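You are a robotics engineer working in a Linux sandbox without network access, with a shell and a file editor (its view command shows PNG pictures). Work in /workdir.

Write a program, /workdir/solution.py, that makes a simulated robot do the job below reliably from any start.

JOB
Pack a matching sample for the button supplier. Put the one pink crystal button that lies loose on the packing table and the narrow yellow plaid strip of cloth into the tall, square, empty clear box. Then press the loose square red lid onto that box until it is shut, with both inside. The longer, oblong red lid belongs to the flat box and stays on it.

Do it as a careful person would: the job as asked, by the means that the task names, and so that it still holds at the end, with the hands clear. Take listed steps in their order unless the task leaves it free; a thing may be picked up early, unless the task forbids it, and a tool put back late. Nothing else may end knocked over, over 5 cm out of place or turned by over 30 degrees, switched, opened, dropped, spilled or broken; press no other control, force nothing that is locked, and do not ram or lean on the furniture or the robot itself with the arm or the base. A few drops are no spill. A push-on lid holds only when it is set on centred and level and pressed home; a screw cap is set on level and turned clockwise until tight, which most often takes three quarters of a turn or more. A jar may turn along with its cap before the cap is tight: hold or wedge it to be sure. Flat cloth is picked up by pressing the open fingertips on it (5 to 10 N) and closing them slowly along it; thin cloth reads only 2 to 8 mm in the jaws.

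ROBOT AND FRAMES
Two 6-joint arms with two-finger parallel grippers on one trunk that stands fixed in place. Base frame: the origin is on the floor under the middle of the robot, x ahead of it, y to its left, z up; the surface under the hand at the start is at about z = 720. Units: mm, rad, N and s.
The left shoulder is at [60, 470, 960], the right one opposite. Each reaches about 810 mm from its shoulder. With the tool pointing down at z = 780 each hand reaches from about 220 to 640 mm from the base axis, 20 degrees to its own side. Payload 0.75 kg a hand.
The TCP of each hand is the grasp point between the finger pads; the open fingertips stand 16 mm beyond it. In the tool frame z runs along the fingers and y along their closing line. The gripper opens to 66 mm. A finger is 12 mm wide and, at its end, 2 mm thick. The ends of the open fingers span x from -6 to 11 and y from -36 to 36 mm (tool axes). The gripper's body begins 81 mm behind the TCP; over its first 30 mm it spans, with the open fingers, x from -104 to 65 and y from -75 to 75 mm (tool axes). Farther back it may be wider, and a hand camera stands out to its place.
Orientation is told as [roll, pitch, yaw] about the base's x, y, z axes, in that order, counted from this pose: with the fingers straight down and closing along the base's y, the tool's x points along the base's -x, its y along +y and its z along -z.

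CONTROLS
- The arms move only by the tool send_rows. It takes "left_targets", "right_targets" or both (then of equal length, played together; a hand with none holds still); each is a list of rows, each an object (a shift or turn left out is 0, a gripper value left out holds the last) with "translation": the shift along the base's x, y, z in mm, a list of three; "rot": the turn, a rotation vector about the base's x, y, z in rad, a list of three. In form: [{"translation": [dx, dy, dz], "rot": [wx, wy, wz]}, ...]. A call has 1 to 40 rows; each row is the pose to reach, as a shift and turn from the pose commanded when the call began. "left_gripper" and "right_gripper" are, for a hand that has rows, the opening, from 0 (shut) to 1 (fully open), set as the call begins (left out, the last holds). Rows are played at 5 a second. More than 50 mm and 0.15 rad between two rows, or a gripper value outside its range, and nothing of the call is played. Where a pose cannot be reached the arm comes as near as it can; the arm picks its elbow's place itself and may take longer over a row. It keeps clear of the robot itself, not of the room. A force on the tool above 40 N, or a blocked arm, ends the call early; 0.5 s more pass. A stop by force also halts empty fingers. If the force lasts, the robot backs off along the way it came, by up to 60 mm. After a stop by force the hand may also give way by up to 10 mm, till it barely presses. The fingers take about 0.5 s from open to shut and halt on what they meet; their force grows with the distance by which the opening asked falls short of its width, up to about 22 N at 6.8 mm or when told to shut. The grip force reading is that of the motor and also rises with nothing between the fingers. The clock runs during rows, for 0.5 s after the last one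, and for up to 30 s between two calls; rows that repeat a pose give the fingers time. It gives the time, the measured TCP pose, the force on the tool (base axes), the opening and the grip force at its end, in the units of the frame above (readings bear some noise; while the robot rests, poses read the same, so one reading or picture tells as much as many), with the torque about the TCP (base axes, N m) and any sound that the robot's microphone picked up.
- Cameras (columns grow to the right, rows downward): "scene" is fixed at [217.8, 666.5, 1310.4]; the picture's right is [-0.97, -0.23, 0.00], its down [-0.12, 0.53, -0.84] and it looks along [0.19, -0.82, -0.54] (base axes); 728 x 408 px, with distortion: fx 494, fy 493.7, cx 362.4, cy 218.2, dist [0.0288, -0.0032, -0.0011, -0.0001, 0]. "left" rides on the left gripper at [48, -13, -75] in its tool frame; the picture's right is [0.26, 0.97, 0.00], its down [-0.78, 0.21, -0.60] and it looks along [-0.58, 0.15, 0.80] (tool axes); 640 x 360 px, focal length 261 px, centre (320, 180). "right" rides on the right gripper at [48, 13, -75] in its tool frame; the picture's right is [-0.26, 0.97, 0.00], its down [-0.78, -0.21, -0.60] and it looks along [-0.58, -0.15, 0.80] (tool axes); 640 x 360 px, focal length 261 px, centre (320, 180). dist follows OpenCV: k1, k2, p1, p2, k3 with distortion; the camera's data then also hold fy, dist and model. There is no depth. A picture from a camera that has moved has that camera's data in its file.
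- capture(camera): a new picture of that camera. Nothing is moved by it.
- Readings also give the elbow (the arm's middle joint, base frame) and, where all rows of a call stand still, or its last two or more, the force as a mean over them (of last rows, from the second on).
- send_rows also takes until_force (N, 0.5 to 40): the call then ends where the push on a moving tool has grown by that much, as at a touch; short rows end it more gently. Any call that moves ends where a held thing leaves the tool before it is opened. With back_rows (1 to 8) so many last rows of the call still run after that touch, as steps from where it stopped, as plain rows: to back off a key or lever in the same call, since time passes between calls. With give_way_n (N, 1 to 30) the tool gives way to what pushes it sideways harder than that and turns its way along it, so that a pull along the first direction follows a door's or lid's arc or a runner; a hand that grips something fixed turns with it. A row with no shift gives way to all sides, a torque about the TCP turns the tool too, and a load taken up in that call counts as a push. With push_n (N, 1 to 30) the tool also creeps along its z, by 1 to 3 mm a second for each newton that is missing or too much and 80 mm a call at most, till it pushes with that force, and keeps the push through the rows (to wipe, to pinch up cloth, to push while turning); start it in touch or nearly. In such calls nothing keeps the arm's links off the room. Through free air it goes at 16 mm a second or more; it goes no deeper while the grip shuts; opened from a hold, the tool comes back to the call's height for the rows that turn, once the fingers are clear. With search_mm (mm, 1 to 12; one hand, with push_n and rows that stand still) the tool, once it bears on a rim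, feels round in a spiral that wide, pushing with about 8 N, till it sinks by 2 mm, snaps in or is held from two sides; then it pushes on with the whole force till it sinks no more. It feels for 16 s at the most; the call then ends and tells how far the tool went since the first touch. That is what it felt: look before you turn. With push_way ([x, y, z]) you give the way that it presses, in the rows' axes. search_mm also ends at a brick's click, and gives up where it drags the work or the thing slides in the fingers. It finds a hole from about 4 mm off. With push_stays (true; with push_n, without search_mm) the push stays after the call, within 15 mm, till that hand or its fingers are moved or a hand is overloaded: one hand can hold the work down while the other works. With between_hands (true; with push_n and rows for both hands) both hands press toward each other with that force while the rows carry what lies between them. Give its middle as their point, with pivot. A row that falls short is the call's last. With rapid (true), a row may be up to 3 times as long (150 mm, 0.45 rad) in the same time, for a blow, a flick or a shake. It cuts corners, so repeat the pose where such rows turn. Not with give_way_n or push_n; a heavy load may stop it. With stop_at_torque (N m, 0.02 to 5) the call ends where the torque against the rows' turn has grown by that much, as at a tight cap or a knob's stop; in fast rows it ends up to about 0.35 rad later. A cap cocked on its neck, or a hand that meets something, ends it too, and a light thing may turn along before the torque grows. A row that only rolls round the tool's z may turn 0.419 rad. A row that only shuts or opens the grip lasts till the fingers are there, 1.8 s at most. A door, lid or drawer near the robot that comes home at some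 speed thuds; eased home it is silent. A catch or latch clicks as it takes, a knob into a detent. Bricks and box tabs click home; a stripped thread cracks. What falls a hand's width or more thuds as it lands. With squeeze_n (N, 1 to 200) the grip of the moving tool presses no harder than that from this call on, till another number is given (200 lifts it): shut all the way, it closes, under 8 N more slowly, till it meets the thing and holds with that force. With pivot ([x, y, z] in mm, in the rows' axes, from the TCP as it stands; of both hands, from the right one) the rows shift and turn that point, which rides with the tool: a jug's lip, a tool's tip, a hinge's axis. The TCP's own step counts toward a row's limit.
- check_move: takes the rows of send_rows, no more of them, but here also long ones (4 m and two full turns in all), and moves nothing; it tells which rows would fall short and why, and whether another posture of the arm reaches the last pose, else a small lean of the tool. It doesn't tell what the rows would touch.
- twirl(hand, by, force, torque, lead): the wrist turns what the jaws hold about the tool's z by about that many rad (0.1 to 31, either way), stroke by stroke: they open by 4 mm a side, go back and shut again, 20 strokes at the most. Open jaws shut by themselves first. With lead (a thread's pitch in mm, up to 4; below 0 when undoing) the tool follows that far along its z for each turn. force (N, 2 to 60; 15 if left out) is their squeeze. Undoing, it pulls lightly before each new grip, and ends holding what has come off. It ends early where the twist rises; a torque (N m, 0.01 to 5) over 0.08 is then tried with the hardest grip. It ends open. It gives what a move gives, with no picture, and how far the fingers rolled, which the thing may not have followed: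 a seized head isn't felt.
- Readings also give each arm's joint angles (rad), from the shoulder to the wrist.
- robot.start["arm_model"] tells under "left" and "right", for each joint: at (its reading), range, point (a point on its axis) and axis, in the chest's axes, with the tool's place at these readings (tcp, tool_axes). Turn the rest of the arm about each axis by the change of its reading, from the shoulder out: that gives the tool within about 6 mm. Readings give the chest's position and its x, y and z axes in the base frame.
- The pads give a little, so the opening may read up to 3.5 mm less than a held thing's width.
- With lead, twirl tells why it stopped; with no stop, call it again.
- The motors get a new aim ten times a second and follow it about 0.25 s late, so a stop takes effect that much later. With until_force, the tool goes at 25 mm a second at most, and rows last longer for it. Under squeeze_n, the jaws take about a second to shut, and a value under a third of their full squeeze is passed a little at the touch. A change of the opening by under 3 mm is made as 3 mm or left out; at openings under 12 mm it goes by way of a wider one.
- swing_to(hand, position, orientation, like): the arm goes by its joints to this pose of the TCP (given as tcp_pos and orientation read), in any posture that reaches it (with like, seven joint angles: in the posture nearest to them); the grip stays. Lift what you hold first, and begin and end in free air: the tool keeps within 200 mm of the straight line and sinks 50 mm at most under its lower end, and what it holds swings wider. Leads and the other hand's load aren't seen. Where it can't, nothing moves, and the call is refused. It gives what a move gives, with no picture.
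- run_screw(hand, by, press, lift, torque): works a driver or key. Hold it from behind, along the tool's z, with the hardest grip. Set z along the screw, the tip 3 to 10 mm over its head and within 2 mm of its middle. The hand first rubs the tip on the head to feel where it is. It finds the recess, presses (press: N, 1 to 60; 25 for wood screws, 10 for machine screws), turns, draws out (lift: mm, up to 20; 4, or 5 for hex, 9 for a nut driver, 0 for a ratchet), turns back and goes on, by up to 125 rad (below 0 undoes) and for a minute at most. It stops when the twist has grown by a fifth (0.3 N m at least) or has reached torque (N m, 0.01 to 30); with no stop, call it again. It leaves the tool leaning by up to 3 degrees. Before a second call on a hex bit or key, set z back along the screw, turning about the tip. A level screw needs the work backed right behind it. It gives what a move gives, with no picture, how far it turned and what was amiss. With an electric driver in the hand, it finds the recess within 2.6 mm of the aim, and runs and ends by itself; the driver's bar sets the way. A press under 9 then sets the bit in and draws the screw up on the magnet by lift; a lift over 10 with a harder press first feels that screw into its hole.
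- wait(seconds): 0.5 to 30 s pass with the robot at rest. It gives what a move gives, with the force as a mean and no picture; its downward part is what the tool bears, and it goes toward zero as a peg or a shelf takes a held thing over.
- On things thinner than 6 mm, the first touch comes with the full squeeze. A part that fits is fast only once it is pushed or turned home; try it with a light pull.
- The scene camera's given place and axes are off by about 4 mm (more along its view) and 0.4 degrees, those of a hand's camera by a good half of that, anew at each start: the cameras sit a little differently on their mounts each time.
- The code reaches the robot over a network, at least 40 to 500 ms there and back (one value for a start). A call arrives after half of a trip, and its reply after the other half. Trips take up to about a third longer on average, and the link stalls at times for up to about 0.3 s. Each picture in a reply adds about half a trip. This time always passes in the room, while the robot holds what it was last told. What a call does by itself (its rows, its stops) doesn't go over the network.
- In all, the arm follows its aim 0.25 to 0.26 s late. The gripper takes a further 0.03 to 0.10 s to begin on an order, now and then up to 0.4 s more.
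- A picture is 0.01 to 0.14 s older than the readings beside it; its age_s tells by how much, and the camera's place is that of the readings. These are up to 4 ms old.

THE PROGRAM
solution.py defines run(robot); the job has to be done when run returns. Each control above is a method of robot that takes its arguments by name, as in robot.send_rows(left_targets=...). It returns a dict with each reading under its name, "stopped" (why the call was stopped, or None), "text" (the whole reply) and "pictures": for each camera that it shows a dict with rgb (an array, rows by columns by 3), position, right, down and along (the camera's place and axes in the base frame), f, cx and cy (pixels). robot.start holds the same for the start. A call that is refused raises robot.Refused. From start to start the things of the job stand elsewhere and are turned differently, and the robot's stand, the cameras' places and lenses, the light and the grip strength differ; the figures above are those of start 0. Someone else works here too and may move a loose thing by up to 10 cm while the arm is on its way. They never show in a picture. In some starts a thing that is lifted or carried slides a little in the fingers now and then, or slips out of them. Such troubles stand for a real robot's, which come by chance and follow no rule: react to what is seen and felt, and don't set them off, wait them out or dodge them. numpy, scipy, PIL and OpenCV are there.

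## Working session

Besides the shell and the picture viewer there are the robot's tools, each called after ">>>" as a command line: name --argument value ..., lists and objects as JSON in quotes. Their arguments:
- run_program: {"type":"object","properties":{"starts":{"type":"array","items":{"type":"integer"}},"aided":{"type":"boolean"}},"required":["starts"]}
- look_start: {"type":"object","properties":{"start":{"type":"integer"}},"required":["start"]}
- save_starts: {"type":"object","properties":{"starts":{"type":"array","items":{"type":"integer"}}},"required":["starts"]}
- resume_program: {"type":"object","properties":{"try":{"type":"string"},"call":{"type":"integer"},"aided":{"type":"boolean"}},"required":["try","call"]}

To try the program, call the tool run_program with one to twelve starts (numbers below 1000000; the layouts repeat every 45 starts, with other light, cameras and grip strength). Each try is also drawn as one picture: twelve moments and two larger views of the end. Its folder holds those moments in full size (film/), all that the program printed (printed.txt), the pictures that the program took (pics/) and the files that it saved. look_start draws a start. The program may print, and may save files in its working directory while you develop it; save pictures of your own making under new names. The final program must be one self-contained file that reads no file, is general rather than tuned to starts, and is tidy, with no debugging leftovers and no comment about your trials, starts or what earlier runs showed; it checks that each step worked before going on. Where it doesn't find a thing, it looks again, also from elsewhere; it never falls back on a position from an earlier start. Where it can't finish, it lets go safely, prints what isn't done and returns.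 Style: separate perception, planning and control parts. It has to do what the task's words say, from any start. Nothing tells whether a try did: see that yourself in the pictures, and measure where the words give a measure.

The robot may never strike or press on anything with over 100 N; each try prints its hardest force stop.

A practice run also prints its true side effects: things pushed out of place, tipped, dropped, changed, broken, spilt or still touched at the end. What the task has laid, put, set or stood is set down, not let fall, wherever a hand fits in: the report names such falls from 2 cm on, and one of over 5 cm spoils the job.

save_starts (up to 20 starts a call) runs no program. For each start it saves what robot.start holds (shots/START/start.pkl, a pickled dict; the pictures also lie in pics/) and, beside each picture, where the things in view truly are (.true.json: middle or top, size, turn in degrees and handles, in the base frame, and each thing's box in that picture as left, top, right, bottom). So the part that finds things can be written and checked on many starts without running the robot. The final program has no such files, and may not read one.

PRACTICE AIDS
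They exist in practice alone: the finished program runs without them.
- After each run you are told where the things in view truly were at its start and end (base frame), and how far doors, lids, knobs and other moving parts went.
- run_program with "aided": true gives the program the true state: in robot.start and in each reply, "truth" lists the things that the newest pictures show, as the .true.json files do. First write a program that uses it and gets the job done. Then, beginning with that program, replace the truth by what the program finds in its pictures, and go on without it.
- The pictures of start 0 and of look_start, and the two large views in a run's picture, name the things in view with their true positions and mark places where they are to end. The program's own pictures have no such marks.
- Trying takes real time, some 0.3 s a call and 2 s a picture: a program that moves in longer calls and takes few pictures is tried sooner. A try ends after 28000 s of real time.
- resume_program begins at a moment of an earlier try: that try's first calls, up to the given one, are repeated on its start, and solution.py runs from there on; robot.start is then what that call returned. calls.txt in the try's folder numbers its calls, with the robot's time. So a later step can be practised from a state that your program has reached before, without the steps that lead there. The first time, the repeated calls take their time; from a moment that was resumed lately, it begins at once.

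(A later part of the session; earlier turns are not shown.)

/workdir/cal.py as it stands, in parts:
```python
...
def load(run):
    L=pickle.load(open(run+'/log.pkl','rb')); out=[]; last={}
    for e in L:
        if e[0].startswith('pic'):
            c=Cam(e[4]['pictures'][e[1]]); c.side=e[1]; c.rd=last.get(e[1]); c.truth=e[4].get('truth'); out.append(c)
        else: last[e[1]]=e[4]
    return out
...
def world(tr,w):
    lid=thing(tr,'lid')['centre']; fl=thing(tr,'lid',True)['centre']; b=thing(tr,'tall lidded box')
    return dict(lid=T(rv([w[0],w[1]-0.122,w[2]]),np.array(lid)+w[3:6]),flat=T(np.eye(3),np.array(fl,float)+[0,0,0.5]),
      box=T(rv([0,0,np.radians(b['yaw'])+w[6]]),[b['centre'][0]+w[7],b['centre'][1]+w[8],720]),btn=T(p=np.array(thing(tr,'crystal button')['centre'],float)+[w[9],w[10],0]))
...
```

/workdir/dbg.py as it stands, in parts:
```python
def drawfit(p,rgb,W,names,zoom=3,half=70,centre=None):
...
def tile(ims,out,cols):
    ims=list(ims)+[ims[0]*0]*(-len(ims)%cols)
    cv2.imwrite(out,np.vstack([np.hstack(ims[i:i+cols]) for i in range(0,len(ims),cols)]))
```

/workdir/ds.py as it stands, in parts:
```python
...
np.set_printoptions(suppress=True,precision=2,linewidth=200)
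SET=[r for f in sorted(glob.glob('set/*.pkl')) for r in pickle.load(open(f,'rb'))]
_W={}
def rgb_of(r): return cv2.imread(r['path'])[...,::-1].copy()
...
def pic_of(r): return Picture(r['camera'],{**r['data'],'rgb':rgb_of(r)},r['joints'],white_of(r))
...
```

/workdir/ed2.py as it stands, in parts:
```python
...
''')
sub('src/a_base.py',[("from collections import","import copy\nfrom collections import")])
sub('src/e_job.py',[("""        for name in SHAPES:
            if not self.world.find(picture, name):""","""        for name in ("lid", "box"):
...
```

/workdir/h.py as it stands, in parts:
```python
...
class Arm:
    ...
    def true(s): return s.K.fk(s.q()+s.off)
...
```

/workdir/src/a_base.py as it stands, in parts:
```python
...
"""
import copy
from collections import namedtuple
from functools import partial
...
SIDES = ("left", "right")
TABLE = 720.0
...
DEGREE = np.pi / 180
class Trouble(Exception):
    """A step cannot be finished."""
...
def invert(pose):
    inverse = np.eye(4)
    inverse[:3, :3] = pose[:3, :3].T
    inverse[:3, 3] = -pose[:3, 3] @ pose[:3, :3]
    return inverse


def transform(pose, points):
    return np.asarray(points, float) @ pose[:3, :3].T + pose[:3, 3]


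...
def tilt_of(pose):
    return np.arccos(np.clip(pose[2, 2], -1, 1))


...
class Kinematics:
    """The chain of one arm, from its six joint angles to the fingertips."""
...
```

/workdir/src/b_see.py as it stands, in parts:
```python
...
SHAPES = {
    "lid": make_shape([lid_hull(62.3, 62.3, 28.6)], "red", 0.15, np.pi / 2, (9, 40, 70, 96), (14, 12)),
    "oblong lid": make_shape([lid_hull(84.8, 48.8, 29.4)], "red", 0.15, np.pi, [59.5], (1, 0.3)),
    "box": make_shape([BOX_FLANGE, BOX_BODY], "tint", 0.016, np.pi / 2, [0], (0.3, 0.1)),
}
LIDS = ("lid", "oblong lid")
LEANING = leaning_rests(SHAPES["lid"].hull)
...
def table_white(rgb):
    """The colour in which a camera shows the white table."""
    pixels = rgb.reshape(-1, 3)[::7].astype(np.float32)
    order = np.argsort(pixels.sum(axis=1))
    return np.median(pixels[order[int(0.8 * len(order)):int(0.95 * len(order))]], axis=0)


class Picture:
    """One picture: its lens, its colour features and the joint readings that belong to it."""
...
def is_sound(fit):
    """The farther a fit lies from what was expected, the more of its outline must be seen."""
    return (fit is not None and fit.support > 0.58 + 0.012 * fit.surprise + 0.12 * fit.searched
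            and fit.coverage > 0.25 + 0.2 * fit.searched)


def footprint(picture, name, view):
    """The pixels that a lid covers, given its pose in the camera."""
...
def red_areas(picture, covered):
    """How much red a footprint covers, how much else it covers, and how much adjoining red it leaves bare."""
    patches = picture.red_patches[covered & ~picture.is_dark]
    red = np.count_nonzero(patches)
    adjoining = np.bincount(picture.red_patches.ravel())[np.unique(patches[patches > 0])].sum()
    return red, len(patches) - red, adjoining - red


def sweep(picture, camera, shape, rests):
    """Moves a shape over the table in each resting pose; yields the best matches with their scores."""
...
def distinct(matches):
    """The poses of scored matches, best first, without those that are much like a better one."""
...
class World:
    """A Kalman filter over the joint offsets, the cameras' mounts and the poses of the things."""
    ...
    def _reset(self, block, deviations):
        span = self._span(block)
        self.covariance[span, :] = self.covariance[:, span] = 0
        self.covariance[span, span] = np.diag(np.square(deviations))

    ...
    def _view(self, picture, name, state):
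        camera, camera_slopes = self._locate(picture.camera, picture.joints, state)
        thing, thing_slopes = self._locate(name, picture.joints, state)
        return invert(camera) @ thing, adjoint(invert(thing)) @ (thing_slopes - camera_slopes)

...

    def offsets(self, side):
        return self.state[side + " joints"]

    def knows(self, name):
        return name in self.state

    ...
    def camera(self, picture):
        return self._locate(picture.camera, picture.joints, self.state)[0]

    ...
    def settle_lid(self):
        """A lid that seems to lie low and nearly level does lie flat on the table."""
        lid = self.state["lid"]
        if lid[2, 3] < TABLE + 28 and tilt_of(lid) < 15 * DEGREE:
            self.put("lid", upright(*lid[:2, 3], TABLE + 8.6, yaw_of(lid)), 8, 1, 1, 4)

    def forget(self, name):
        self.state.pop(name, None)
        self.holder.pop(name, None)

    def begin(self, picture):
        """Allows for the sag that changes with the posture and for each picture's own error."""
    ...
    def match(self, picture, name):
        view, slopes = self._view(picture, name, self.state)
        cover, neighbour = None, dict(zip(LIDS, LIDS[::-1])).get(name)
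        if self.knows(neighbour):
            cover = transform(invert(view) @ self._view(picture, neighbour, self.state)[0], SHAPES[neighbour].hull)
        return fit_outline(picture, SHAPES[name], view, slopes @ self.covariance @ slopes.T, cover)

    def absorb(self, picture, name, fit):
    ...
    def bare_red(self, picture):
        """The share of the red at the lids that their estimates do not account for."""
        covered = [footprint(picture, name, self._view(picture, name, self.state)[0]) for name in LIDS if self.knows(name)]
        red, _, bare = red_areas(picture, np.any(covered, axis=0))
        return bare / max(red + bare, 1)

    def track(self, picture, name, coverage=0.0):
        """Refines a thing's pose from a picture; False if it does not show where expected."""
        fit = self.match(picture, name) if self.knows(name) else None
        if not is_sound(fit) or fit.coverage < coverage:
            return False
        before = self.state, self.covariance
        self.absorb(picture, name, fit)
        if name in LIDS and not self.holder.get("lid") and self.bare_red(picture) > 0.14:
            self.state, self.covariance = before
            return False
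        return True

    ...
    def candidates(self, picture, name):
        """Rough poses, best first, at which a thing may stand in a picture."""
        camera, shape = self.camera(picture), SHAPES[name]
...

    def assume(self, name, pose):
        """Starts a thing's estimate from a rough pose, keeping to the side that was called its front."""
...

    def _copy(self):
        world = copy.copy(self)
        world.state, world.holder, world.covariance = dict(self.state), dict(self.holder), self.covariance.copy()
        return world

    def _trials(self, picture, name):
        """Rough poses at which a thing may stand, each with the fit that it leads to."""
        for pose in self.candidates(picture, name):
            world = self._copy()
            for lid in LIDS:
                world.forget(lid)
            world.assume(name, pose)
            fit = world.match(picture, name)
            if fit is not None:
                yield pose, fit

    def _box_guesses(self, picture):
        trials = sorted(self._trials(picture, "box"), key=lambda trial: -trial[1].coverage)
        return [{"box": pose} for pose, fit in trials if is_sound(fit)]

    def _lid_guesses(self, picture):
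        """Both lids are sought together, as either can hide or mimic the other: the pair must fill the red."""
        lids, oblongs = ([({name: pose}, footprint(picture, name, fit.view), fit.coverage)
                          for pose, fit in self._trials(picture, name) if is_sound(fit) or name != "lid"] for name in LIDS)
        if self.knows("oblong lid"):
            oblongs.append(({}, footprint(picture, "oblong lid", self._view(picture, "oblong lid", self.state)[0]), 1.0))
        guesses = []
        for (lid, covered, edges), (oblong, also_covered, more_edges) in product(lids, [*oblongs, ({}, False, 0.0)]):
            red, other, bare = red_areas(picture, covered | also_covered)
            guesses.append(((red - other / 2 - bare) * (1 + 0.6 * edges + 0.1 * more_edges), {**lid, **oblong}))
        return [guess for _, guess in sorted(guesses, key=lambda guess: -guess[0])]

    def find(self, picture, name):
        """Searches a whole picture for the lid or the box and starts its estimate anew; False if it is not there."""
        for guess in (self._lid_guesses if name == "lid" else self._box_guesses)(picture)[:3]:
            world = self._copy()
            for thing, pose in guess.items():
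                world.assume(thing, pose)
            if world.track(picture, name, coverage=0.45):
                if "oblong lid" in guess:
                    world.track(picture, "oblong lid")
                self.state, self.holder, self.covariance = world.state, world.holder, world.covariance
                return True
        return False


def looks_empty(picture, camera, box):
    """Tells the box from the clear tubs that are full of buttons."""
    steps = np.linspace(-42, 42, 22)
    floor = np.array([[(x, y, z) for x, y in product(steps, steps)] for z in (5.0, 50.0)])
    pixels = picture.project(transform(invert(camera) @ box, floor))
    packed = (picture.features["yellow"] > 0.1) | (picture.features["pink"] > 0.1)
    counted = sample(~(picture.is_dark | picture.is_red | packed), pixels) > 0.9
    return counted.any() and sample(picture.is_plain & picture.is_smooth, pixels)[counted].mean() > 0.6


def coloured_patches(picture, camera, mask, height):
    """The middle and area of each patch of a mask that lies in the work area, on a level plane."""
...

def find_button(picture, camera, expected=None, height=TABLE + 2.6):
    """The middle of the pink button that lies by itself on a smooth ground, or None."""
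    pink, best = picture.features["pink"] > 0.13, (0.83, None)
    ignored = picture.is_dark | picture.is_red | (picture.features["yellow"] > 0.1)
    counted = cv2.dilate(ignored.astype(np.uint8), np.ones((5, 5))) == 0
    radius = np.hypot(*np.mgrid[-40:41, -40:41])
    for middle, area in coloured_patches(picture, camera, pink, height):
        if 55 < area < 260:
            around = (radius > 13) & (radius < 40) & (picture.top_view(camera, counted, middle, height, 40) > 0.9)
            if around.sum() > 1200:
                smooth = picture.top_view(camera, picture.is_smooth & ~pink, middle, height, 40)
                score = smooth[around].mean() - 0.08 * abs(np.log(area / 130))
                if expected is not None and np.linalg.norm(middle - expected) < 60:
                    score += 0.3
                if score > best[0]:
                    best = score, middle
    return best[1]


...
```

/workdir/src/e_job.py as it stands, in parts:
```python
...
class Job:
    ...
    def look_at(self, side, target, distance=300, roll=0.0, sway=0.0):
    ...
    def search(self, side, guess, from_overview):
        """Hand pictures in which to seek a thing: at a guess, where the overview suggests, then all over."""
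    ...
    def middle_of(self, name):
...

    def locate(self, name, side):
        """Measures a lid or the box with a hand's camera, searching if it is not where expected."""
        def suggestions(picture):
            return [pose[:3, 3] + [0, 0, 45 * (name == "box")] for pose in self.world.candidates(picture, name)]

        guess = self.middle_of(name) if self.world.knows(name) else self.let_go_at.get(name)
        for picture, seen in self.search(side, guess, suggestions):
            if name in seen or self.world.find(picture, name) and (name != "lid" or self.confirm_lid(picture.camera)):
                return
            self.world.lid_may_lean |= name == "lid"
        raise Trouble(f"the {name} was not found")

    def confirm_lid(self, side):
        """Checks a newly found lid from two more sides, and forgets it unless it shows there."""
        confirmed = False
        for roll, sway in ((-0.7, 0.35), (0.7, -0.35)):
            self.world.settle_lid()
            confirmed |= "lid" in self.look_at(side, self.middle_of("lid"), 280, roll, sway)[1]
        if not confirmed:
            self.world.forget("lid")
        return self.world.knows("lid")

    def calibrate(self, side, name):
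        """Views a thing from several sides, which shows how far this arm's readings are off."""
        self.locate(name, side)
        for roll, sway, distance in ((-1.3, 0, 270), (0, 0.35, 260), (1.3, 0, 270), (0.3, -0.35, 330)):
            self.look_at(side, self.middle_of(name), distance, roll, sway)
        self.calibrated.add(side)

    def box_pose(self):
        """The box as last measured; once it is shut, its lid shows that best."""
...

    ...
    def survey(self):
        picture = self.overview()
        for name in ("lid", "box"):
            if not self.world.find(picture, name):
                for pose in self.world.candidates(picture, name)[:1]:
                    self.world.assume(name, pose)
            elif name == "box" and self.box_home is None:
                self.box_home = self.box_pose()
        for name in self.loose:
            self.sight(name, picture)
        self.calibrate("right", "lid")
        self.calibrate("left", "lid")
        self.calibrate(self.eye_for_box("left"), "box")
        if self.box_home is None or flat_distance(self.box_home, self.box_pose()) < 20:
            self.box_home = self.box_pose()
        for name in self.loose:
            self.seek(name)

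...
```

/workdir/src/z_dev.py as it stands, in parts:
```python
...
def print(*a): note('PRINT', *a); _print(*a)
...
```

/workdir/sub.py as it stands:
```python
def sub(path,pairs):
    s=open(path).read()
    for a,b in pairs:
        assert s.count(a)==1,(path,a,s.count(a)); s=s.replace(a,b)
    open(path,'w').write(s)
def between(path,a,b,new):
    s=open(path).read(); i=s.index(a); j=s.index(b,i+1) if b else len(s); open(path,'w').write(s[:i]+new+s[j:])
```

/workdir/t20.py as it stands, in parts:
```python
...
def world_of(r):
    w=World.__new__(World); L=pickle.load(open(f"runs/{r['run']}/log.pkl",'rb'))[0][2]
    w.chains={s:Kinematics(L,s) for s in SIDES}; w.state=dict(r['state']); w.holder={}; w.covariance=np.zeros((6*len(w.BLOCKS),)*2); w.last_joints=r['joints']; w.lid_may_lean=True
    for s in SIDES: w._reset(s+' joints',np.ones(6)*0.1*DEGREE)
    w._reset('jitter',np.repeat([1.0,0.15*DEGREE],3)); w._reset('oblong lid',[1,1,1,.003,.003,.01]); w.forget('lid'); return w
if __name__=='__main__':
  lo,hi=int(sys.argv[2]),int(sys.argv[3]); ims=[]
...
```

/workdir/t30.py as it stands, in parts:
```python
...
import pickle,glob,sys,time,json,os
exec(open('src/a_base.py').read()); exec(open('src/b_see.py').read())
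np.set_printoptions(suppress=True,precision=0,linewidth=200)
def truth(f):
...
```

View /workdir/v/a.png

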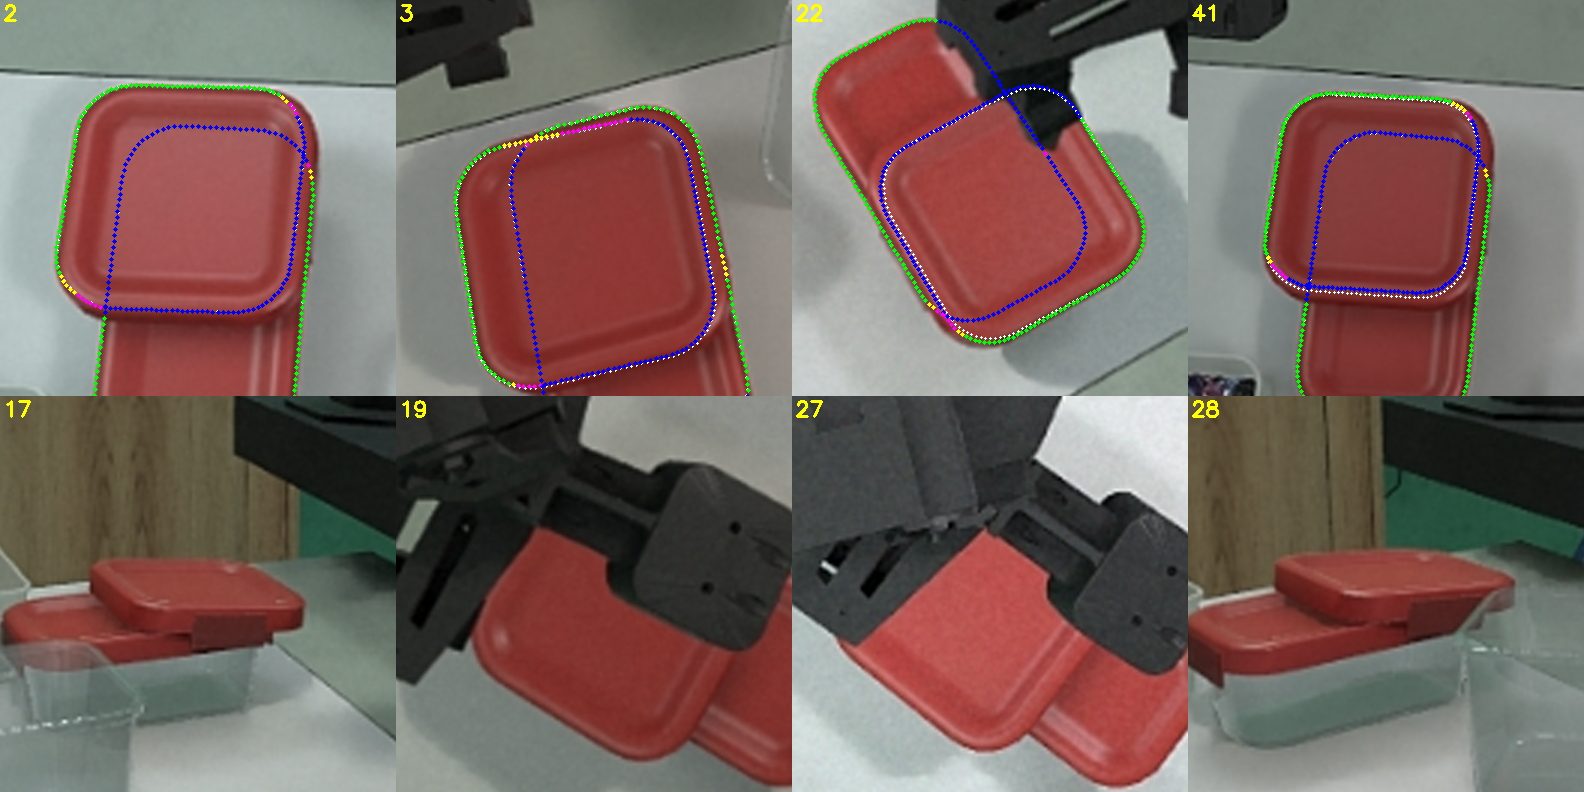

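```bash
cd /workdir && cat > t32.py <<'EOF'
import sys; sys.argv=[sys.argv[0],'0','1000']+sys.argv[1:]
exec(open('t30.py').read().split('for d in sorted')[0])
for k in sys.argv[3:]:
    d='shots/'+k
    S=pickle.load(open(d+'/start.pkl','rb')); ch={s:Kinematics(S,s) for s in SIDES}; J={s:np.array(S[s+'_joint angles'])[Kinematics.JOINTS] for s in SIDES}
    w=World(S,ch,J); rgb=S['pictures']['scene']['rgb']; p=Picture('scene',S['pictures']['scene'],J,table_white(rgb)); w.begin(p); T=truth(glob.glob(d+'/pics/*scene.true.json')[0]); cam=w.camera(p)
    print(k,T['lid']['centre'])
    for pose,f in w._trials(p,'lid'): print('  ',pose[:3,3],(cam@f.view)[:3,3],f'{f.support:.2f} {f.coverage:.2f} {f.surprise:.0f}',is_sound(f),red_areas(p,footprint(p,'lid',f.view)))
    for g in w._lid_guesses(p)[:3]:
        v=w._copy()
        for n,q in g.items(): v.assume(n,q)
        f=v.match(p,'lid'); print('  G',[q[:3,3] for q in g.values()],f and (f'{f.support:.2f} {f.coverage:.2f} {f.surprise:.0f}',(cam@f.view)[:3,3]))
EOF
python3 t32.py 2 22
```

```text
2 [397.0, -130.0, 791.0]
   [ 388. -144.  760.] [ 394. -138.  788.] 0.98 0.76 4 True (np.int64(6083), np.int64(160), np.int64(2871))
   [ 396. -136.  790.] [ 395. -138.  790.] 0.97 0.76 0 True (np.int64(6080), np.int64(170), np.int64(2874))
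   [ 380. -148.  729.] [ 394. -138.  786.] 0.98 0.76 16 True (np.int64(6080), np.int64(146), np.int64(2874))
   [ 404. -132.  816.] [ 395. -137.  791.] 0.97 0.76 4 True (np.int64(6080), np.int64(175), np.int64(2874))
  G [array([ 380., -148.,  729.]), array([ 440., -124.,  779.])] ('0.83 0.76 1', array([ 382., -149.,  757.]))
  G [array([ 388., -144.,  760.]), array([ 440., -124.,  779.])] ('1.00 1.00 3', array([ 393., -139.,  784.]))
  G [array([ 396., -136.,  790.]), array([ 440., -124.,  779.])] ('1.00 1.00 0', array([ 394., -138.,  788.]))
22 [397.0, -80.0, 791.0]
   [ 408. -100.  729.] [399. -89. 769.] 0.94 0.63 9 True (np.int64(4951), np.int64(109), np.int64(1694))
   [396. -84. 790.] [393. -88. 790.] 0.89 0.59 0 True (np.int64(4987), np.int64(233), np.int64(1658))
   [404. -92. 760.] [397. -89. 775.] 0.94 0.63 2 True (np.int64(4995), np.int64(152), np.int64(1650))
   [388. -76. 816.] [384. -87. 819.] 0.38 0.18 0 False (np.int64(4758), np.int64(605), np.int64(1887))
   [452. -84. 790.] [395. -88. 785.] 0.97 0.64 11 True (np.int64(5012), np.int64(204), np.int64(1633))
   [440. -80. 816.] [385. -93. 814.] 0.34 0.17 9 False (np.int64(4566), np.int64(856), np.int64(2079))
   [464. -92. 760.] [398. -89. 772.] 0.94 0.64 17 True (np.int64(4999), np.int64(130), np.int64(1646))
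   [ 480. -100.  729.] [401. -92. 759.] 0.82 0.56 30 False (np.int64(4878), np.int64(83), np.int64(1767))
   [ 440. -100.  729.] [400. -89. 766.] 0.81 0.54 17 False (np.int64(4952), np.int64(103), np.int64(1693))
  G [array([464., -92., 760.]), array([416., -72., 780.])] None
  G [array([ 408., -100.,  729.]), array([416., -72., 780.])] ('1.00 0.71 0', array([ 410., -104.,  731.]))
  G [array([404., -92., 760.]), array([416., -72., 780.])] ('1.00 0.71 0', array([402., -95., 760.]))
```

```bash
cd /workdir && python3 - <<'EOF'
from sub import *
B='src/b_see.py'
sub(B,[('''            if fit is not None:
                yield pose, fit
''','''            if fit is not None:
                world.absorb(picture, name, fit)
                yield world.pose(name), fit
'''),
('"""Rough poses at which a thing may stand, each with the fit that it leads to."""','"""The poses at which a thing may stand in a picture, each with its fit."""'),
('''        lids, oblongs = ([({name: pose}, footprint(picture, name, fit.view), fit.coverage)
''','''        lids, oblongs = ([({name: pose}, footprint(picture, name, fit.view), fit.coverage - 0.01 * fit.surprise)
''')])
EOF
python3 t30.py 0 2 > /tmp/a.txt & python3 t30.py 1 2 > /tmp/b.txt; wait; cat /tmp/a.txt /tmp/b.txt | sort -n
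(for r in 025_start11 025_start2 025_start30 025_start39 026_start13 027_start13 029_start3 029_start4 029_start5 029_start8; do python3 mkset.py runs/$r set3 2>&1 | tail -1; done) > /tmp/a.txt &
(for r in 030_start10 030_start3 030_start4 030_start9 031_start10 031_start12 031_start14 031_start15 031_start17 031_start20; do python3 mkset.py runs/$r set3 2>&1| tail -1; done) > /tmp/b.txt; wait; cat /tmp/a.txt /tmp/b.txt | cut -c14- | tr '\n' ';'
```

```text
3 True 0.5s lid [-4. -2.  1.] y0 obl [-26.  -0.   1.] y-2 bare 0.00
10 True 0.7s lid [-3.  2. -3.] y-0 obl [ 24. -34.   1.] y87 bare 0.00
12 True 0.8s lid [ 67.  12. -10.] y-1 obl [-45. -56.   0.] y-76 bare 0.04
17 False 0.9s
19 False 0.5s
27 False 0.4s
28 True 1.0s lid [ -68. -132.  -30.] y-1 obl [-12. -12.   1.] y3 bare 0.04
30 False 0.5s
39 False 0.3s
40 False 0.8s
43 True 0.5s lid [-5. -2. -7.] y1 obl [-25.  -1.   1.] y-5 bare 0.04
48 False 0.5s
49 False 0.4s
/025_start11 53 53;/025_start2 49 49;/025_start30 52 52;/025_start39 65 65;/026_start13 34 34;/027_start13 75 75;/029_start3 33 33;/029_start4 45 45;/029_start5 54 54;/029_start8 37 37;/030_start10 59 59;/030_start3 47 47;/030_start4 52 53;/030_start9 40 40;/031_start10 62 62;/031_start12 118 118;/031_start14 45 45;/031_start15 46 46;/031_start17 48 48;/031_start20 53 53;
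```

```bash
cd /workdir && cat > t33.py <<'EOF'
# hand-level joint lid search on recorded pictures: mode cal / raw
import pickle,glob,sys,time,copy
exec(open('ds.py').read().replace("set/*.pkl","set3/*.pkl"))
np.set_printoptions(precision=0)
ST={}
def world_of(r,mode):
    if r['run'] not in ST: ST[r['run']]=pickle.load(open(f"runs/{r['run']}/log.pkl",'rb'))[0][2]
    L=ST[r['run']]; ch={s:Kinematics(L,s) for s in SIDES}; w=World(L,ch,{s:np.array(L[s+'_joint angles'])[Kinematics.JOINTS] for s in SIDES}); w.last_joints=r['joints']
    if mode!='raw':
        w.state={k:v for k,v in r['state'].items() if k not in SHAPES or (k=='oblong lid' and mode=='known')}
        for s in SIDES: w._reset(s+' joints',np.ones(6)*0.15*DEGREE); w._reset(s,np.repeat([.7,.1*DEGREE],3))
        if mode=='known' and 'oblong lid' in w.state: w.holder['oblong lid']=None; w._reset('oblong lid',[1,1,1,.003,.003,.01])
    w._reset('jitter',np.repeat([1.0,0.15*DEGREE],3)); return w
def true_lid(r):
    T=r['truth'].get('lid'); return None if T is None else np.array(T['centre'])
def usable(r):
    T=true_lid(r)
    if r['camera']=='scene' or T is None or (r['held'] and r['held'][1]=='lid') or 'lid' not in r['fresh']: return False
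    c=transform(invert(r['pose']),T); u=c[:2]/c[2]*r['data']['f']
    return 200<c[2]<450 and abs(u[0])<220 and -165<u[1]<60
if __name__=='__main__':
  mode=sys.argv[1]; R=[r for r in SET if usable(r)]; n=bad=none=0; bares=[]
  for r in R[int(sys.argv[2])::int(sys.argv[3])]:
    T=r['truth']['lid']; w=world_of(r,mode); w.lid_may_lean=15<T['tilt']<165; p=pic_of(r); ok=w.find(p,'lid'); n+=1
    s=f"{r['run']} {r['call']} {r['camera'][0]} T{T['centre']} t{T['tilt']}"
    if not ok: none+=1; print(s,'none'); continue
    q=r['pose']@w._view(p,'lid',w.state)[0]; e=q[:3,3]-T['centre']; b=w.bare_red(p)
    if np.abs(e[:2]).max()>22 or abs(e[2])>25: bad+=1; print(s,'err',e,f'bare {b:.2f}')
    else: bares.append(b)
  print(mode,n,'bad',bad,'none',none,'bare pct',np.round(np.percentile(bares,[50,90,97,100]),3).tolist())
EOF
time (python3 t33.py raw 0 3 > /tmp/a.txt & python3 t33.py cal 1 3 > /tmp/b.txt; wait); cat /tmp/a.txt /tmp/b.txt
```

```text
025_start11 42 l T[447.0, -180.0, 791.0] t7 none
025_start11 175 r T[326.0, 40.0, 813.0] t0 none
025_start30 100 r T[397.0, -130.0, 791.0] t7 none
025_start30 133 r T[397.0, -130.0, 791.0] t7 none
025_start39 199 l T[296.0, 55.0, 813.0] t0 none
026_start13 26 l T[397.0, -130.0, 791.0] t7 none
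027_start13 34 l T[397.0, -130.0, 791.0] t7 none
029_start3 20 l T[397.0, -180.0, 791.0] t7 none
029_start4 161 l T[287.0, -237.0, 728.0] t180 none
029_start5 32 l T[447.0, -80.0, 791.0] t7 none
029_start5 44 l T[447.0, -80.0, 791.0] t7 none
029_start5 92 r T[450.0, 1.0, 773.0] t34 err [ 34.  28. -26.] bare 0.01
030_start10 34 l T[397.0, -80.0, 791.0] t7 none
030_start10 48 l T[397.0, -80.0, 791.0] t7 none
030_start10 170 l T[314.0, 41.0, 816.0] t5 none
030_start10 178 l T[314.0, 41.0, 816.0] t5 err [ 183. -150.  -78.] bare 0.08
030_start3 34 l T[397.0, -180.0, 791.0] t7 none
030_start3 88 r T[313.0, -82.0, 787.0] t60 none
030_start4 140 r T[237.0, -162.0, 728.0] t180 err [215.  61.   1.] bare 0.00
030_start4 194 r T[345.0, -56.0, 815.0] t162 none
031_start10 30 l T[397.0, -80.0, 791.0] t7 err [133. -29. -73.] bare 0.08
031_start10 56 r T[397.0, -80.0, 791.0] t7 none
031_start10 69 l T[397.0, -80.0, 791.0] t7 none
031_start10 101 l T[397.0, -80.0, 791.0] t7 none
031_start10 170 r T[377.0, 41.0, 780.0] t51 none
031_start12 20 l T[447.0, -130.0, 791.0] t7 none
031_start12 32 l T[447.0, -130.0, 791.0] t7 none
031_start12 40 l T[447.0, -130.0, 791.0] t7 err [ 89. -26. -45.] bare 0.00
031_start12 48 l T[447.0, -130.0, 791.0] t7 err [  0. -75. -54.] bare 0.10
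031_start12 92 l T[447.0, -130.0, 791.0] t7 none
031_start12 131 r T[447.0, -130.0, 791.0] t7 none
031_start12 155 r T[447.0, -130.0, 791.0] t7 none
031_start12 178 r T[447.0, -130.0, 791.0] t7 none
031_start12 201 r T[447.0, -130.0, 791.0] t7 none
031_start12 331 r T[435.0, -183.0, 769.0] t32 none
031_start12 414 r T[432.0, -185.0, 769.0] t32 err [44. 86. 27.] bare 0.10
031_start15 34 l T[397.0, -180.0, 791.0] t7 err [ 84. -25. -45.] bare 0.01
031_start17 5 r T[397.0, -130.0, 791.0] t7 none
031_start17 85 r T[397.0, -130.0, 791.0] t7 none
031_start17 118 r T[397.0, -130.0, 791.0] t7 none
031_start20 50 l T[397.0, -80.0, 791.0] t7 none
raw 186 bad 8 none 33 bare pct [0.001, 0.074, 0.098, 0.122]
025_start11 26 l T[447.0, -180.0, 791.0] t7 none
025_start11 55 l T[447.0, -180.0, 791.0] t7 none
025_start39 34 l T[397.0, -130.0, 791.0] t7 none
025_start39 66 l T[397.0, -130.0, 791.0] t7 err [ 91. -26. -55.] bare 0.02
026_start13 30 l T[397.0, -130.0, 791.0] t7 none
026_start13 44 l T[397.0, -130.0, 791.0] t7 none
026_start13 86 l T[354.0, 25.0, 813.0] t0 none
027_start13 26 l T[397.0, -130.0, 791.0] t7 none
029_start3 34 l T[397.0, -180.0, 791.0] t7 none
029_start3 129 l T[338.0, -78.0, 809.0] t20 none
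029_start4 163 l T[287.0, -237.0, 728.0] t180 none
029_start5 26 l T[447.0, -80.0, 791.0] t7 none
029_start5 59 l T[447.0, -80.0, 791.0] t7 none
029_start8 82 l T[340.0, -36.0, 815.0] t14 err [ 187. -192.  -87.] bare 0.13
030_start10 30 l T[397.0, -80.0, 791.0] t7 err [126. -27. -69.] bare 0.05
030_start10 50 l T[397.0, -80.0, 791.0] t7 none
030_start10 147 l T[314.0, 41.0, 816.0] t5 none
030_start3 96 l T[313.0, -82.0, 787.0] t60 none
030_start4 110 r T[237.0, -162.0, 728.0] t180 none
030_start9 32 l T[397.0, -130.0, 791.0] t7 none
031_start10 26 l T[397.0, -80.0, 791.0] t7 none
031_start10 32 l T[397.0, -80.0, 791.0] t7 none
031_start10 58 r T[397.0, -80.0, 791.0] t7 none
031_start10 90 r T[397.0, -80.0, 791.0] t7 none
031_start10 172 r T[377.0, 41.0, 780.0] t51 none
031_start12 5 r T[447.0, -130.0, 791.0] t7 none
031_start12 22 l T[447.0, -130.0, 791.0] t7 none
031_start12 44 l T[447.0, -130.0, 791.0] t7 none
031_start12 56 l T[447.0, -130.0, 791.0] t7 err [ 94. -30. -52.] bare 0.00
031_start12 126 l T[447.0, -130.0, 791.0] t7 none
031_start12 133 r T[447.0, -130.0, 791.0] t7 none
031_start12 151 r T[447.0, -130.0, 791.0] t7 none
031_start12 163 r T[447.0, -130.0, 791.0] t7 none
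031_start12 180 r T[447.0, -130.0, 791.0] t7 none
031_start12 203 r T[447.0, -130.0, 791.0] t7 none
031_start12 219 r T[447.0, -130.0, 791.0] t7 none
031_start12 360 r T[434.0, -185.0, 769.0] t32 none
031_start15 69 l T[397.0, -180.0, 791.0] t7 none
031_start15 107 l T[397.0, -180.0, 791.0] t7 none
031_start17 75 r T[397.0, -130.0, 791.0] t7 none
031_start20 62 l T[397.0, -80.0, 791.0] t7 none
cal 185 bad 4 none 37 bare pct [0.0, 0.017, 0.04, 0.073]
real	3m24.831s
user	6m23.769s
sys	0m0.898s
```

```bash
cd /workdir && cat > t34.py <<'EOF'
import sys; A=sys.argv[1:]; sys.argv=sys.argv[:1]; __name__='x'
exec(open('t33.py').read()); exec(open('dbg.py').read()); ims=[]
for a in A[1:]:
    run,call=a.split(':'); r=[r for r in SET if r['run'].endswith(run) and r['call']==int(call)][0]; T=r['truth']['lid']
    w=world_of(r,A[0]); w.lid_may_lean=15<T['tilt']<165; p=pic_of(r)
    print(a,[f"{(r['pose']@f.view)[:3,3]-T['centre']} {f.support:.2f}/{f.coverage:.2f}/{f.surprise:.0f}" for q,f in w._trials(p,'lid') if f.support>.7][:4])
    ok=w.find(p,'lid'); im=cv2.resize(drawfit(p,rgb_of(r),w,LIDS,zoom=2,half=None),(533,300),interpolation=cv2.INTER_AREA); cv2.putText(im,a,(3,20),0,.6,(0,255,255),2); ims.append(im)
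tile(ims,'v/a.png',3)
EOF
python3 t34.py raw 031_start17:5 031_start12:131 031_start12:40 030_start4:140 031_start10:30 029_start5:92 031_start10:56 030_start3:88 029_start3:20
```

```text
031_start17:5 []
031_start12:131 ['[ 0. -1.  2.] 1.00/0.42/0', '[ 1. -1. -2.] 0.99/0.41/3']
031_start12:40 ['[ 91. -30. -49.] 0.88/0.50/1']
030_start4:140 ['[297.  73. -17.] 0.90/0.17/1', '[216.  62.   3.] 0.78/0.53/1', '[215.  61.   4.] 0.81/0.56/4']
031_start10:30 ['[138. -31. -74.] 0.86/0.49/1', '[106. -18. -53.] 0.88/0.50/5', '[140. -33. -77.] 0.89/0.51/9']
029_start5:92 ['[ 12. -85.  30.] 0.73/0.64/3', '[ 28. -80.  14.] 0.89/0.68/18', '[117. -11. -41.] 0.72/0.33/0', '[   2. -109.   24.] 0.74/0.56/4']
031_start10:56 []
030_start3:88 ['[108. -78.   5.] 0.74/0.56/10', '[108. -78.   6.] 0.80/0.59/1', '[ 114. -115.   10.] 0.73/0.45/1']
029_start3:20 ['[ 7. -3. -9.] 0.86/0.41/2', '[129. -15. -61.] 0.84/0.46/1', '[ 12. -12.   8.] 0.76/0.38/14', '[ 13. -13.   7.] 0.78/0.39/13']
```

View /workdir/v/a.png

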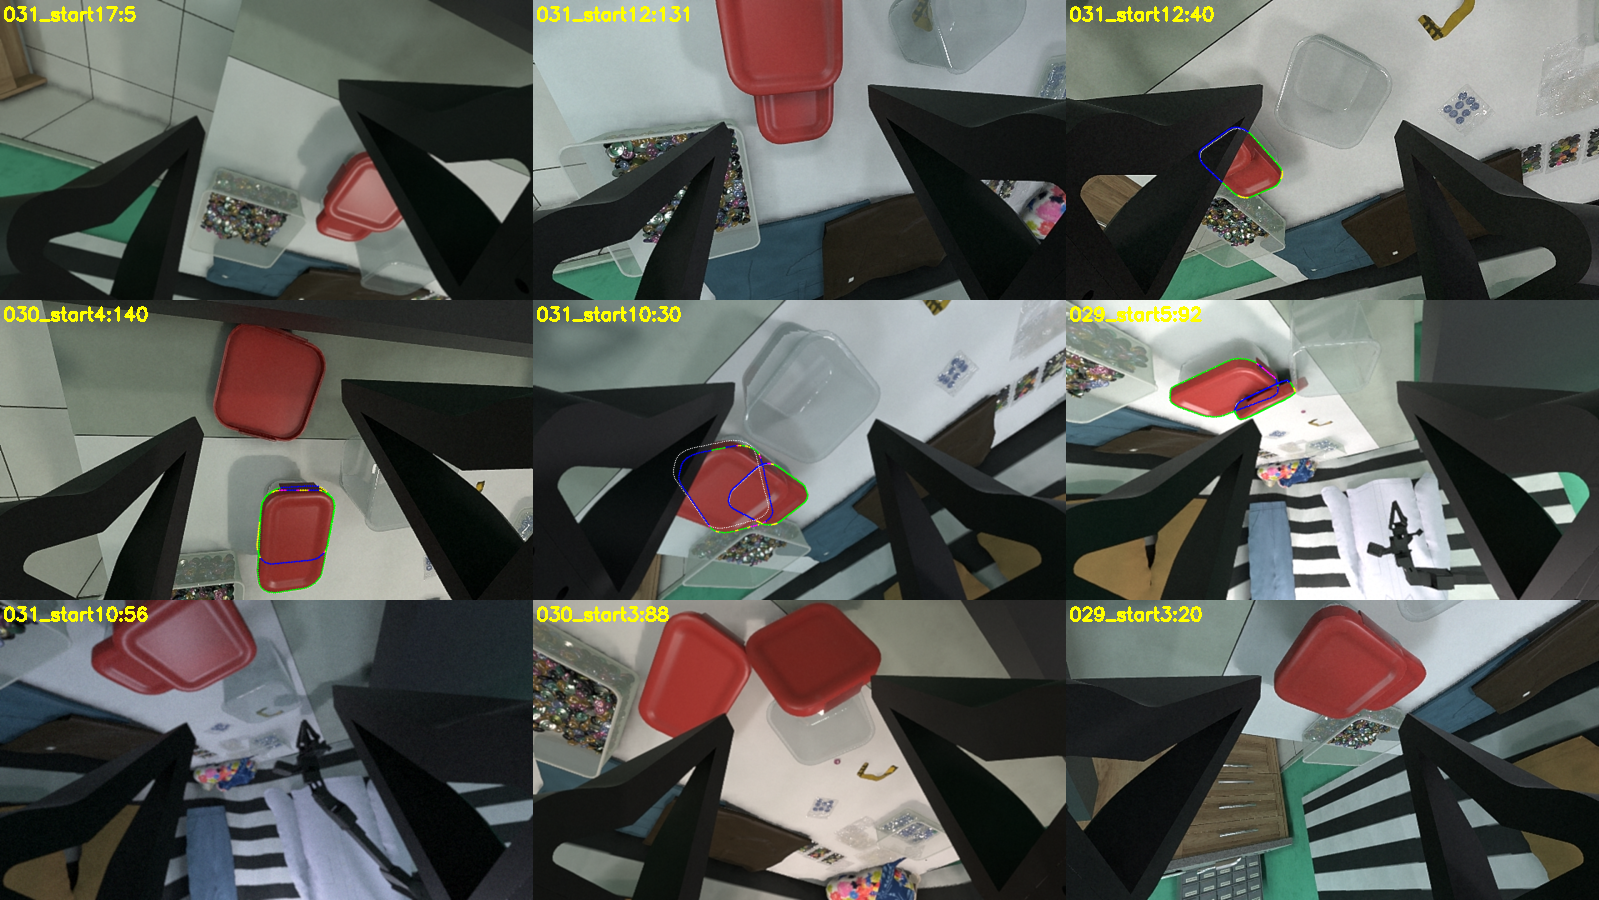

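```bash
cd /workdir && python3 - <<'EOF'
from sub import *
B='src/b_see.py'; E='src/e_job.py'
between(B,'    def _copy(self):','    def _box_guesses','''    def _trials(self, picture, name):
        """The poses at which a thing may stand in a picture, each with its fit."""
        trials, saved = [], self.snapshot()
        for pose in self.candidates(picture, name):
            for lid in LIDS:
                self.forget(lid)
            self.assume(name, pose)
            fit = self.match(picture, name)
            if fit is not None:
                self.absorb(picture, name, fit)
                trials.append((self.pose(name), fit))
            self.restore(saved)
        return trials

''')
between(B,'        for guess in (self._lid_guesses','def looks_empty','''        saved = self.snapshot()
        for guess in (self._lid_guesses if name == "lid" else self._box_guesses)(picture)[:3]:
            for thing, pose in guess.items():
                self.assume(thing, pose)
            if self.track(picture, name, coverage=0.45):
                if "oblong lid" in guess:
                    self.track(picture, "oblong lid")
                return True
            self.restore(saved)
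        return False


''')
sub(B,[("""        before = self.state, self.covariance
""","""        saved = self.snapshot()
"""),("""            self.state, self.covariance = before
""","""            self.restore(saved)
"""),
('''    def offsets(self, side):''','''    def snapshot(self):
        return dict(self.state), dict(self.holder), self.covariance.copy()

    def restore(self, snapshot):
        self.state, self.holder, self.covariance = (part.copy() for part in snapshot)

    def offsets(self, side):'''),
('''def find_button(''','''def find_red(picture, camera):
    """The middles of the red patches that are large enough to hold a lid, largest first."""
    patches = sorted(coloured_patches(picture, camera, picture.is_red, TABLE + 60), key=lambda patch: -patch[1])
    return [middle for middle, area in patches if area > 2000]


def find_button('''),
("self.bare_red(picture) > 0.14","self.bare_red(picture) > 0.11"),
])
sub('src/a_base.py',[("import copy\n","")])
between(E,'    def locate(self, name, side):','    def calibrate','''    def locate(self, name, side):
        """Measures the lid or the box with a hand's camera, searching if it is not where expected."""
        def suggestions(picture):
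            if name == "lid":
                return find_red(picture, self.world.camera(picture))
            return [pose[:3, 3] + [0, 0, 45] for pose in self.world.candidates(picture, name)]

        guess = self.middle_of(name) if self.world.knows(name) else self.let_go_at.get(name)
        for picture, seen in self.search(side, guess, suggestions):
            if name in seen:
                return
            saved = self.world.snapshot()
            if self.world.find(picture, name) and (name != "lid" or self.confirm_lid(picture.camera)):
                return
            self.world.restore(saved)
            self.world.lid_may_lean |= name == "lid" and bool(self.calibrated)
        raise Trouble(f"the {name} was not found")

    def confirm_lid(self, side):
        """Whether a newly found lid also shows from two other sides."""
        sightings = 0
        for distance, roll, sway in ((290, -0.7, 0.35), (290, 0.7, -0.35), (340, 0.0, 0.0)):
            if sightings < 2:
                self.world.settle_lid()
                sightings += "lid" in self.look_at(side, self.middle_of("lid"), distance, roll, sway)[1]
        return sightings == 2

''')
between(E,'        for name in ("lid", "box"):\n','        for name in self.loose:\n            self.sight','''        if self.box_home is None and self.world.find(picture, "box"):
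            self.box_home = self.box_pose()
''')
EOF
sed -n '/def survey/,/sliding the box/p' src/e_job.py; grep -n 'world.pose("box")\|box_pose()' src/c_plan.py; sed -i 's/^  mode=sys.argv\[1\]; R=\[r for r in SET if usable(r)\]/  mode=sys.argv[1]; R=[r for r in SET if usable(r) and (mode!="known" or abs(r["truth"]["lid"]["centre"][2]-791)>3 and abs(r["truth"]["lid"]["centre"][2]-812)>2 and "031_start12" not in r["run"])]/' t33.py;  time (python3 t33.py known 0 2 > /tmp/a.txt & python3 t33.py known 1 2 > /tmp/b.txt; wait); cat /tmp/a.txt /tmp/b.txt | sort
```

```text
    def survey(self):
        picture = self.overview()
        if self.box_home is None and self.world.find(picture, "box"):
            self.box_home = self.box_pose()
        for name in self.loose:
            self.sight(name, picture)
        self.calibrate("right", "lid")
        self.calibrate("left", "lid")
        self.calibrate(self.eye_for_box("left"), "box")
        if self.box_home is None or flat_distance(self.box_home, self.box_pose()) < 20:
            self.box_home = self.box_pose()
        for name in self.loose:
            self.seek(name)

    def hover(self, side, grasp, name):
        """Brings the open hand above a grasp on the lid or the box, and makes sure that this has not moved."""
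        before = self.world.pose(name)
        self.travel(side, backed_off(grasp, 45), opening=33)
        picture, seen = self.observe(side)
        if name not in seen and not self.world.glimpsed(picture, name):
            self.locate(name, self.eye_for_box(side) if name == "box" else side)
            if flat_distance(before, self.world.pose(name)) > 6:
                raise Mishap(f"the {name} is no longer where it was")
            self.make_way(side)
            self.travel(side, backed_off(grasp, 45), opening=33)

    # ---- sliding the box
136:            bearings.append(np.arctan2(*(self.world.pose("box")[:2, 3] - point[:2])[::-1]))
025_start39 171 l T[328.0, 18.0, 819.0] t10 none
029_start3 108 l T[338.0, -78.0, 809.0] t20 none
029_start3 129 l T[338.0, -78.0, 809.0] t20 none
029_start4 161 l T[287.0, -237.0, 728.0] t180 none
029_start4 163 l T[287.0, -237.0, 728.0] t180 none
029_start4 167 l T[287.0, -237.0, 728.0] t180 none
029_start5 92 r T[450.0, 1.0, 773.0] t34 err [ 34.  25. -24.] bare 0.00
029_start8 82 l T[340.0, -36.0, 815.0] t14 none
030_start10 147 l T[314.0, 41.0, 816.0] t5 none
030_start10 170 l T[314.0, 41.0, 816.0] t5 none
030_start10 175 r T[314.0, 41.0, 816.0] t5 none
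030_start10 178 l T[314.0, 41.0, 816.0] t5 err [ 186. -153.  -81.] bare 0.07
030_start3 121 l T[315.0, -82.0, 787.0] t57 none
030_start3 88 r T[313.0, -82.0, 787.0] t60 none
030_start3 92 r T[313.0, -82.0, 787.0] t60 none
030_start3 96 l T[313.0, -82.0, 787.0] t60 none
030_start4 110 r T[237.0, -162.0, 728.0] t180 none
030_start4 140 r T[237.0, -162.0, 728.0] t180 none
030_start4 198 l T[345.0, -56.0, 815.0] t162 none
030_start9 86 r T[308.0, -152.0, 763.0] t31 none
031_start10 174 r T[377.0, 41.0, 780.0] t51 err [332. 447.  35.] bare 0.11
known 39 bad 1 none 14 bare pct [0.002, 0.029, 0.039, 0.046]
known 39 bad 2 none 4 bare pct [0.001, 0.014, 0.019, 0.049]
real	1m40.274s
user	3m8.077s
sys	0m0.164s
```

```bash
cd /workdir && cat > t35.py <<'EOF'
import sys; A=sys.argv[1:]; sys.argv=sys.argv[:1]; __name__='x'
exec(open('t33.py').read())
for a in A[1:]:
    run,call=a.split(':'); r=[r for r in SET if r['run'].endswith(run) and r['call']==int(call)][0]; T=r['truth']['lid']
    w=world_of(r,A[0]); p=pic_of(r); cam=w.camera(p); M=list(sweep(p,cam,SHAPES['lid'],SHAPES['lid'].rests+LEANING)); sc={id(q):s for s,q in M}
    D=list(islice(distinct(M),60)); near=[(k,round(float(sc[id(q)]),2),q[:3,3]-T['centre'],round(tilt_of(q)/DEGREE)) for k,q in enumerate(D) if np.linalg.norm(q[:3,3]-T['centre'])<40]
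    print(a,T['centre'],T['tilt'],'top',round(float(sc[id(D[0])]),2),round(float(sc[id(D[min(11,len(D)-1)])]),2),len(D))
    for k,s,e,t in near[:3]:
        sv=w.snapshot(); w.forget('oblong lid'); w.assume('lid',D[k]); f=w.match(p,'lid'); print('    ',k,s,e,t,f and f'{f.support:.2f}/{f.coverage:.2f}/{f.surprise:.0f} {f.searched}'); w.restore(sv)
EOF
python3 t35.py known 030_start3:88 030_start3:92 030_start4:110 030_start4:140 030_start9:86 031_start10:174;  python3 t34.py known 030_start3:92 030_start4:110 030_start9:86 031_start10:174 030_start10:175 029_start4:161 > /dev/null
```

```text
030_start3:88 [313.0, -82.0, 787.0] 60 top 0.69 0.59 60
     3 0.64 [ 19.  18. -27.] 0 0.47/0.30/3 True
     6 0.62 [ 11.  18. -15.] 38 0.84/0.38/1 True
     13 0.57 [ 31.   6. -18.] 38 0.70/0.47/3 True
030_start3:92 [313.0, -82.0, 787.0] 60 top 0.71 0.56 60
     3 0.65 [ 7.  6. -0.] 55 0.72/0.41/1 True
     4 0.63 [ 19.  10. -14.] 38 0.66/0.38/6 True
     7 0.6 [-1.  2.  6.] 72 0.52/0.49/12 True
030_start4:110 [237.0, -162.0, 728.0] 180 top 0.62 0.47 25
     0 0.62 [-5.  2.  1.] 0 0.80/0.45/1 True
     1 0.61 [-9.  2. 24.] 20 0.78/0.43/0 True
     4 0.5 [-13.  -6.  24.] 20 0.72/0.41/5 True
030_start4:140 [237.0, -162.0, 728.0] 180 top 0.85 0.55 30
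     0 0.85 [-5. -2.  1.] 0 0.72/0.54/2 True
     5 0.66 [-9. -2. 24.] 20 0.68/0.53/0 True
     9 0.56 [-9. -2. 37.] 38 0.71/0.50/9 True
030_start9:86 [308.0, -152.0, 763.0] 31 top 0.69 0.57 57
     14 0.54 [ 8. -0. -9.] 20 1.00/0.45/1 True
     15 0.54 [12. -0. -3.] 0 0.97/0.42/2 True
     16 0.54 [ 4. -0.  6.] 38 1.00/0.46/1 True
031_start10:174 [377.0, 41.0, 780.0] 51 top 0.86 0.64 43
     13 0.62 [ -5. -29.   2.] 55 0.49/0.28/4 True
     20 0.57 [-1. 11. -5.] 55 0.57/0.37/3 True
```

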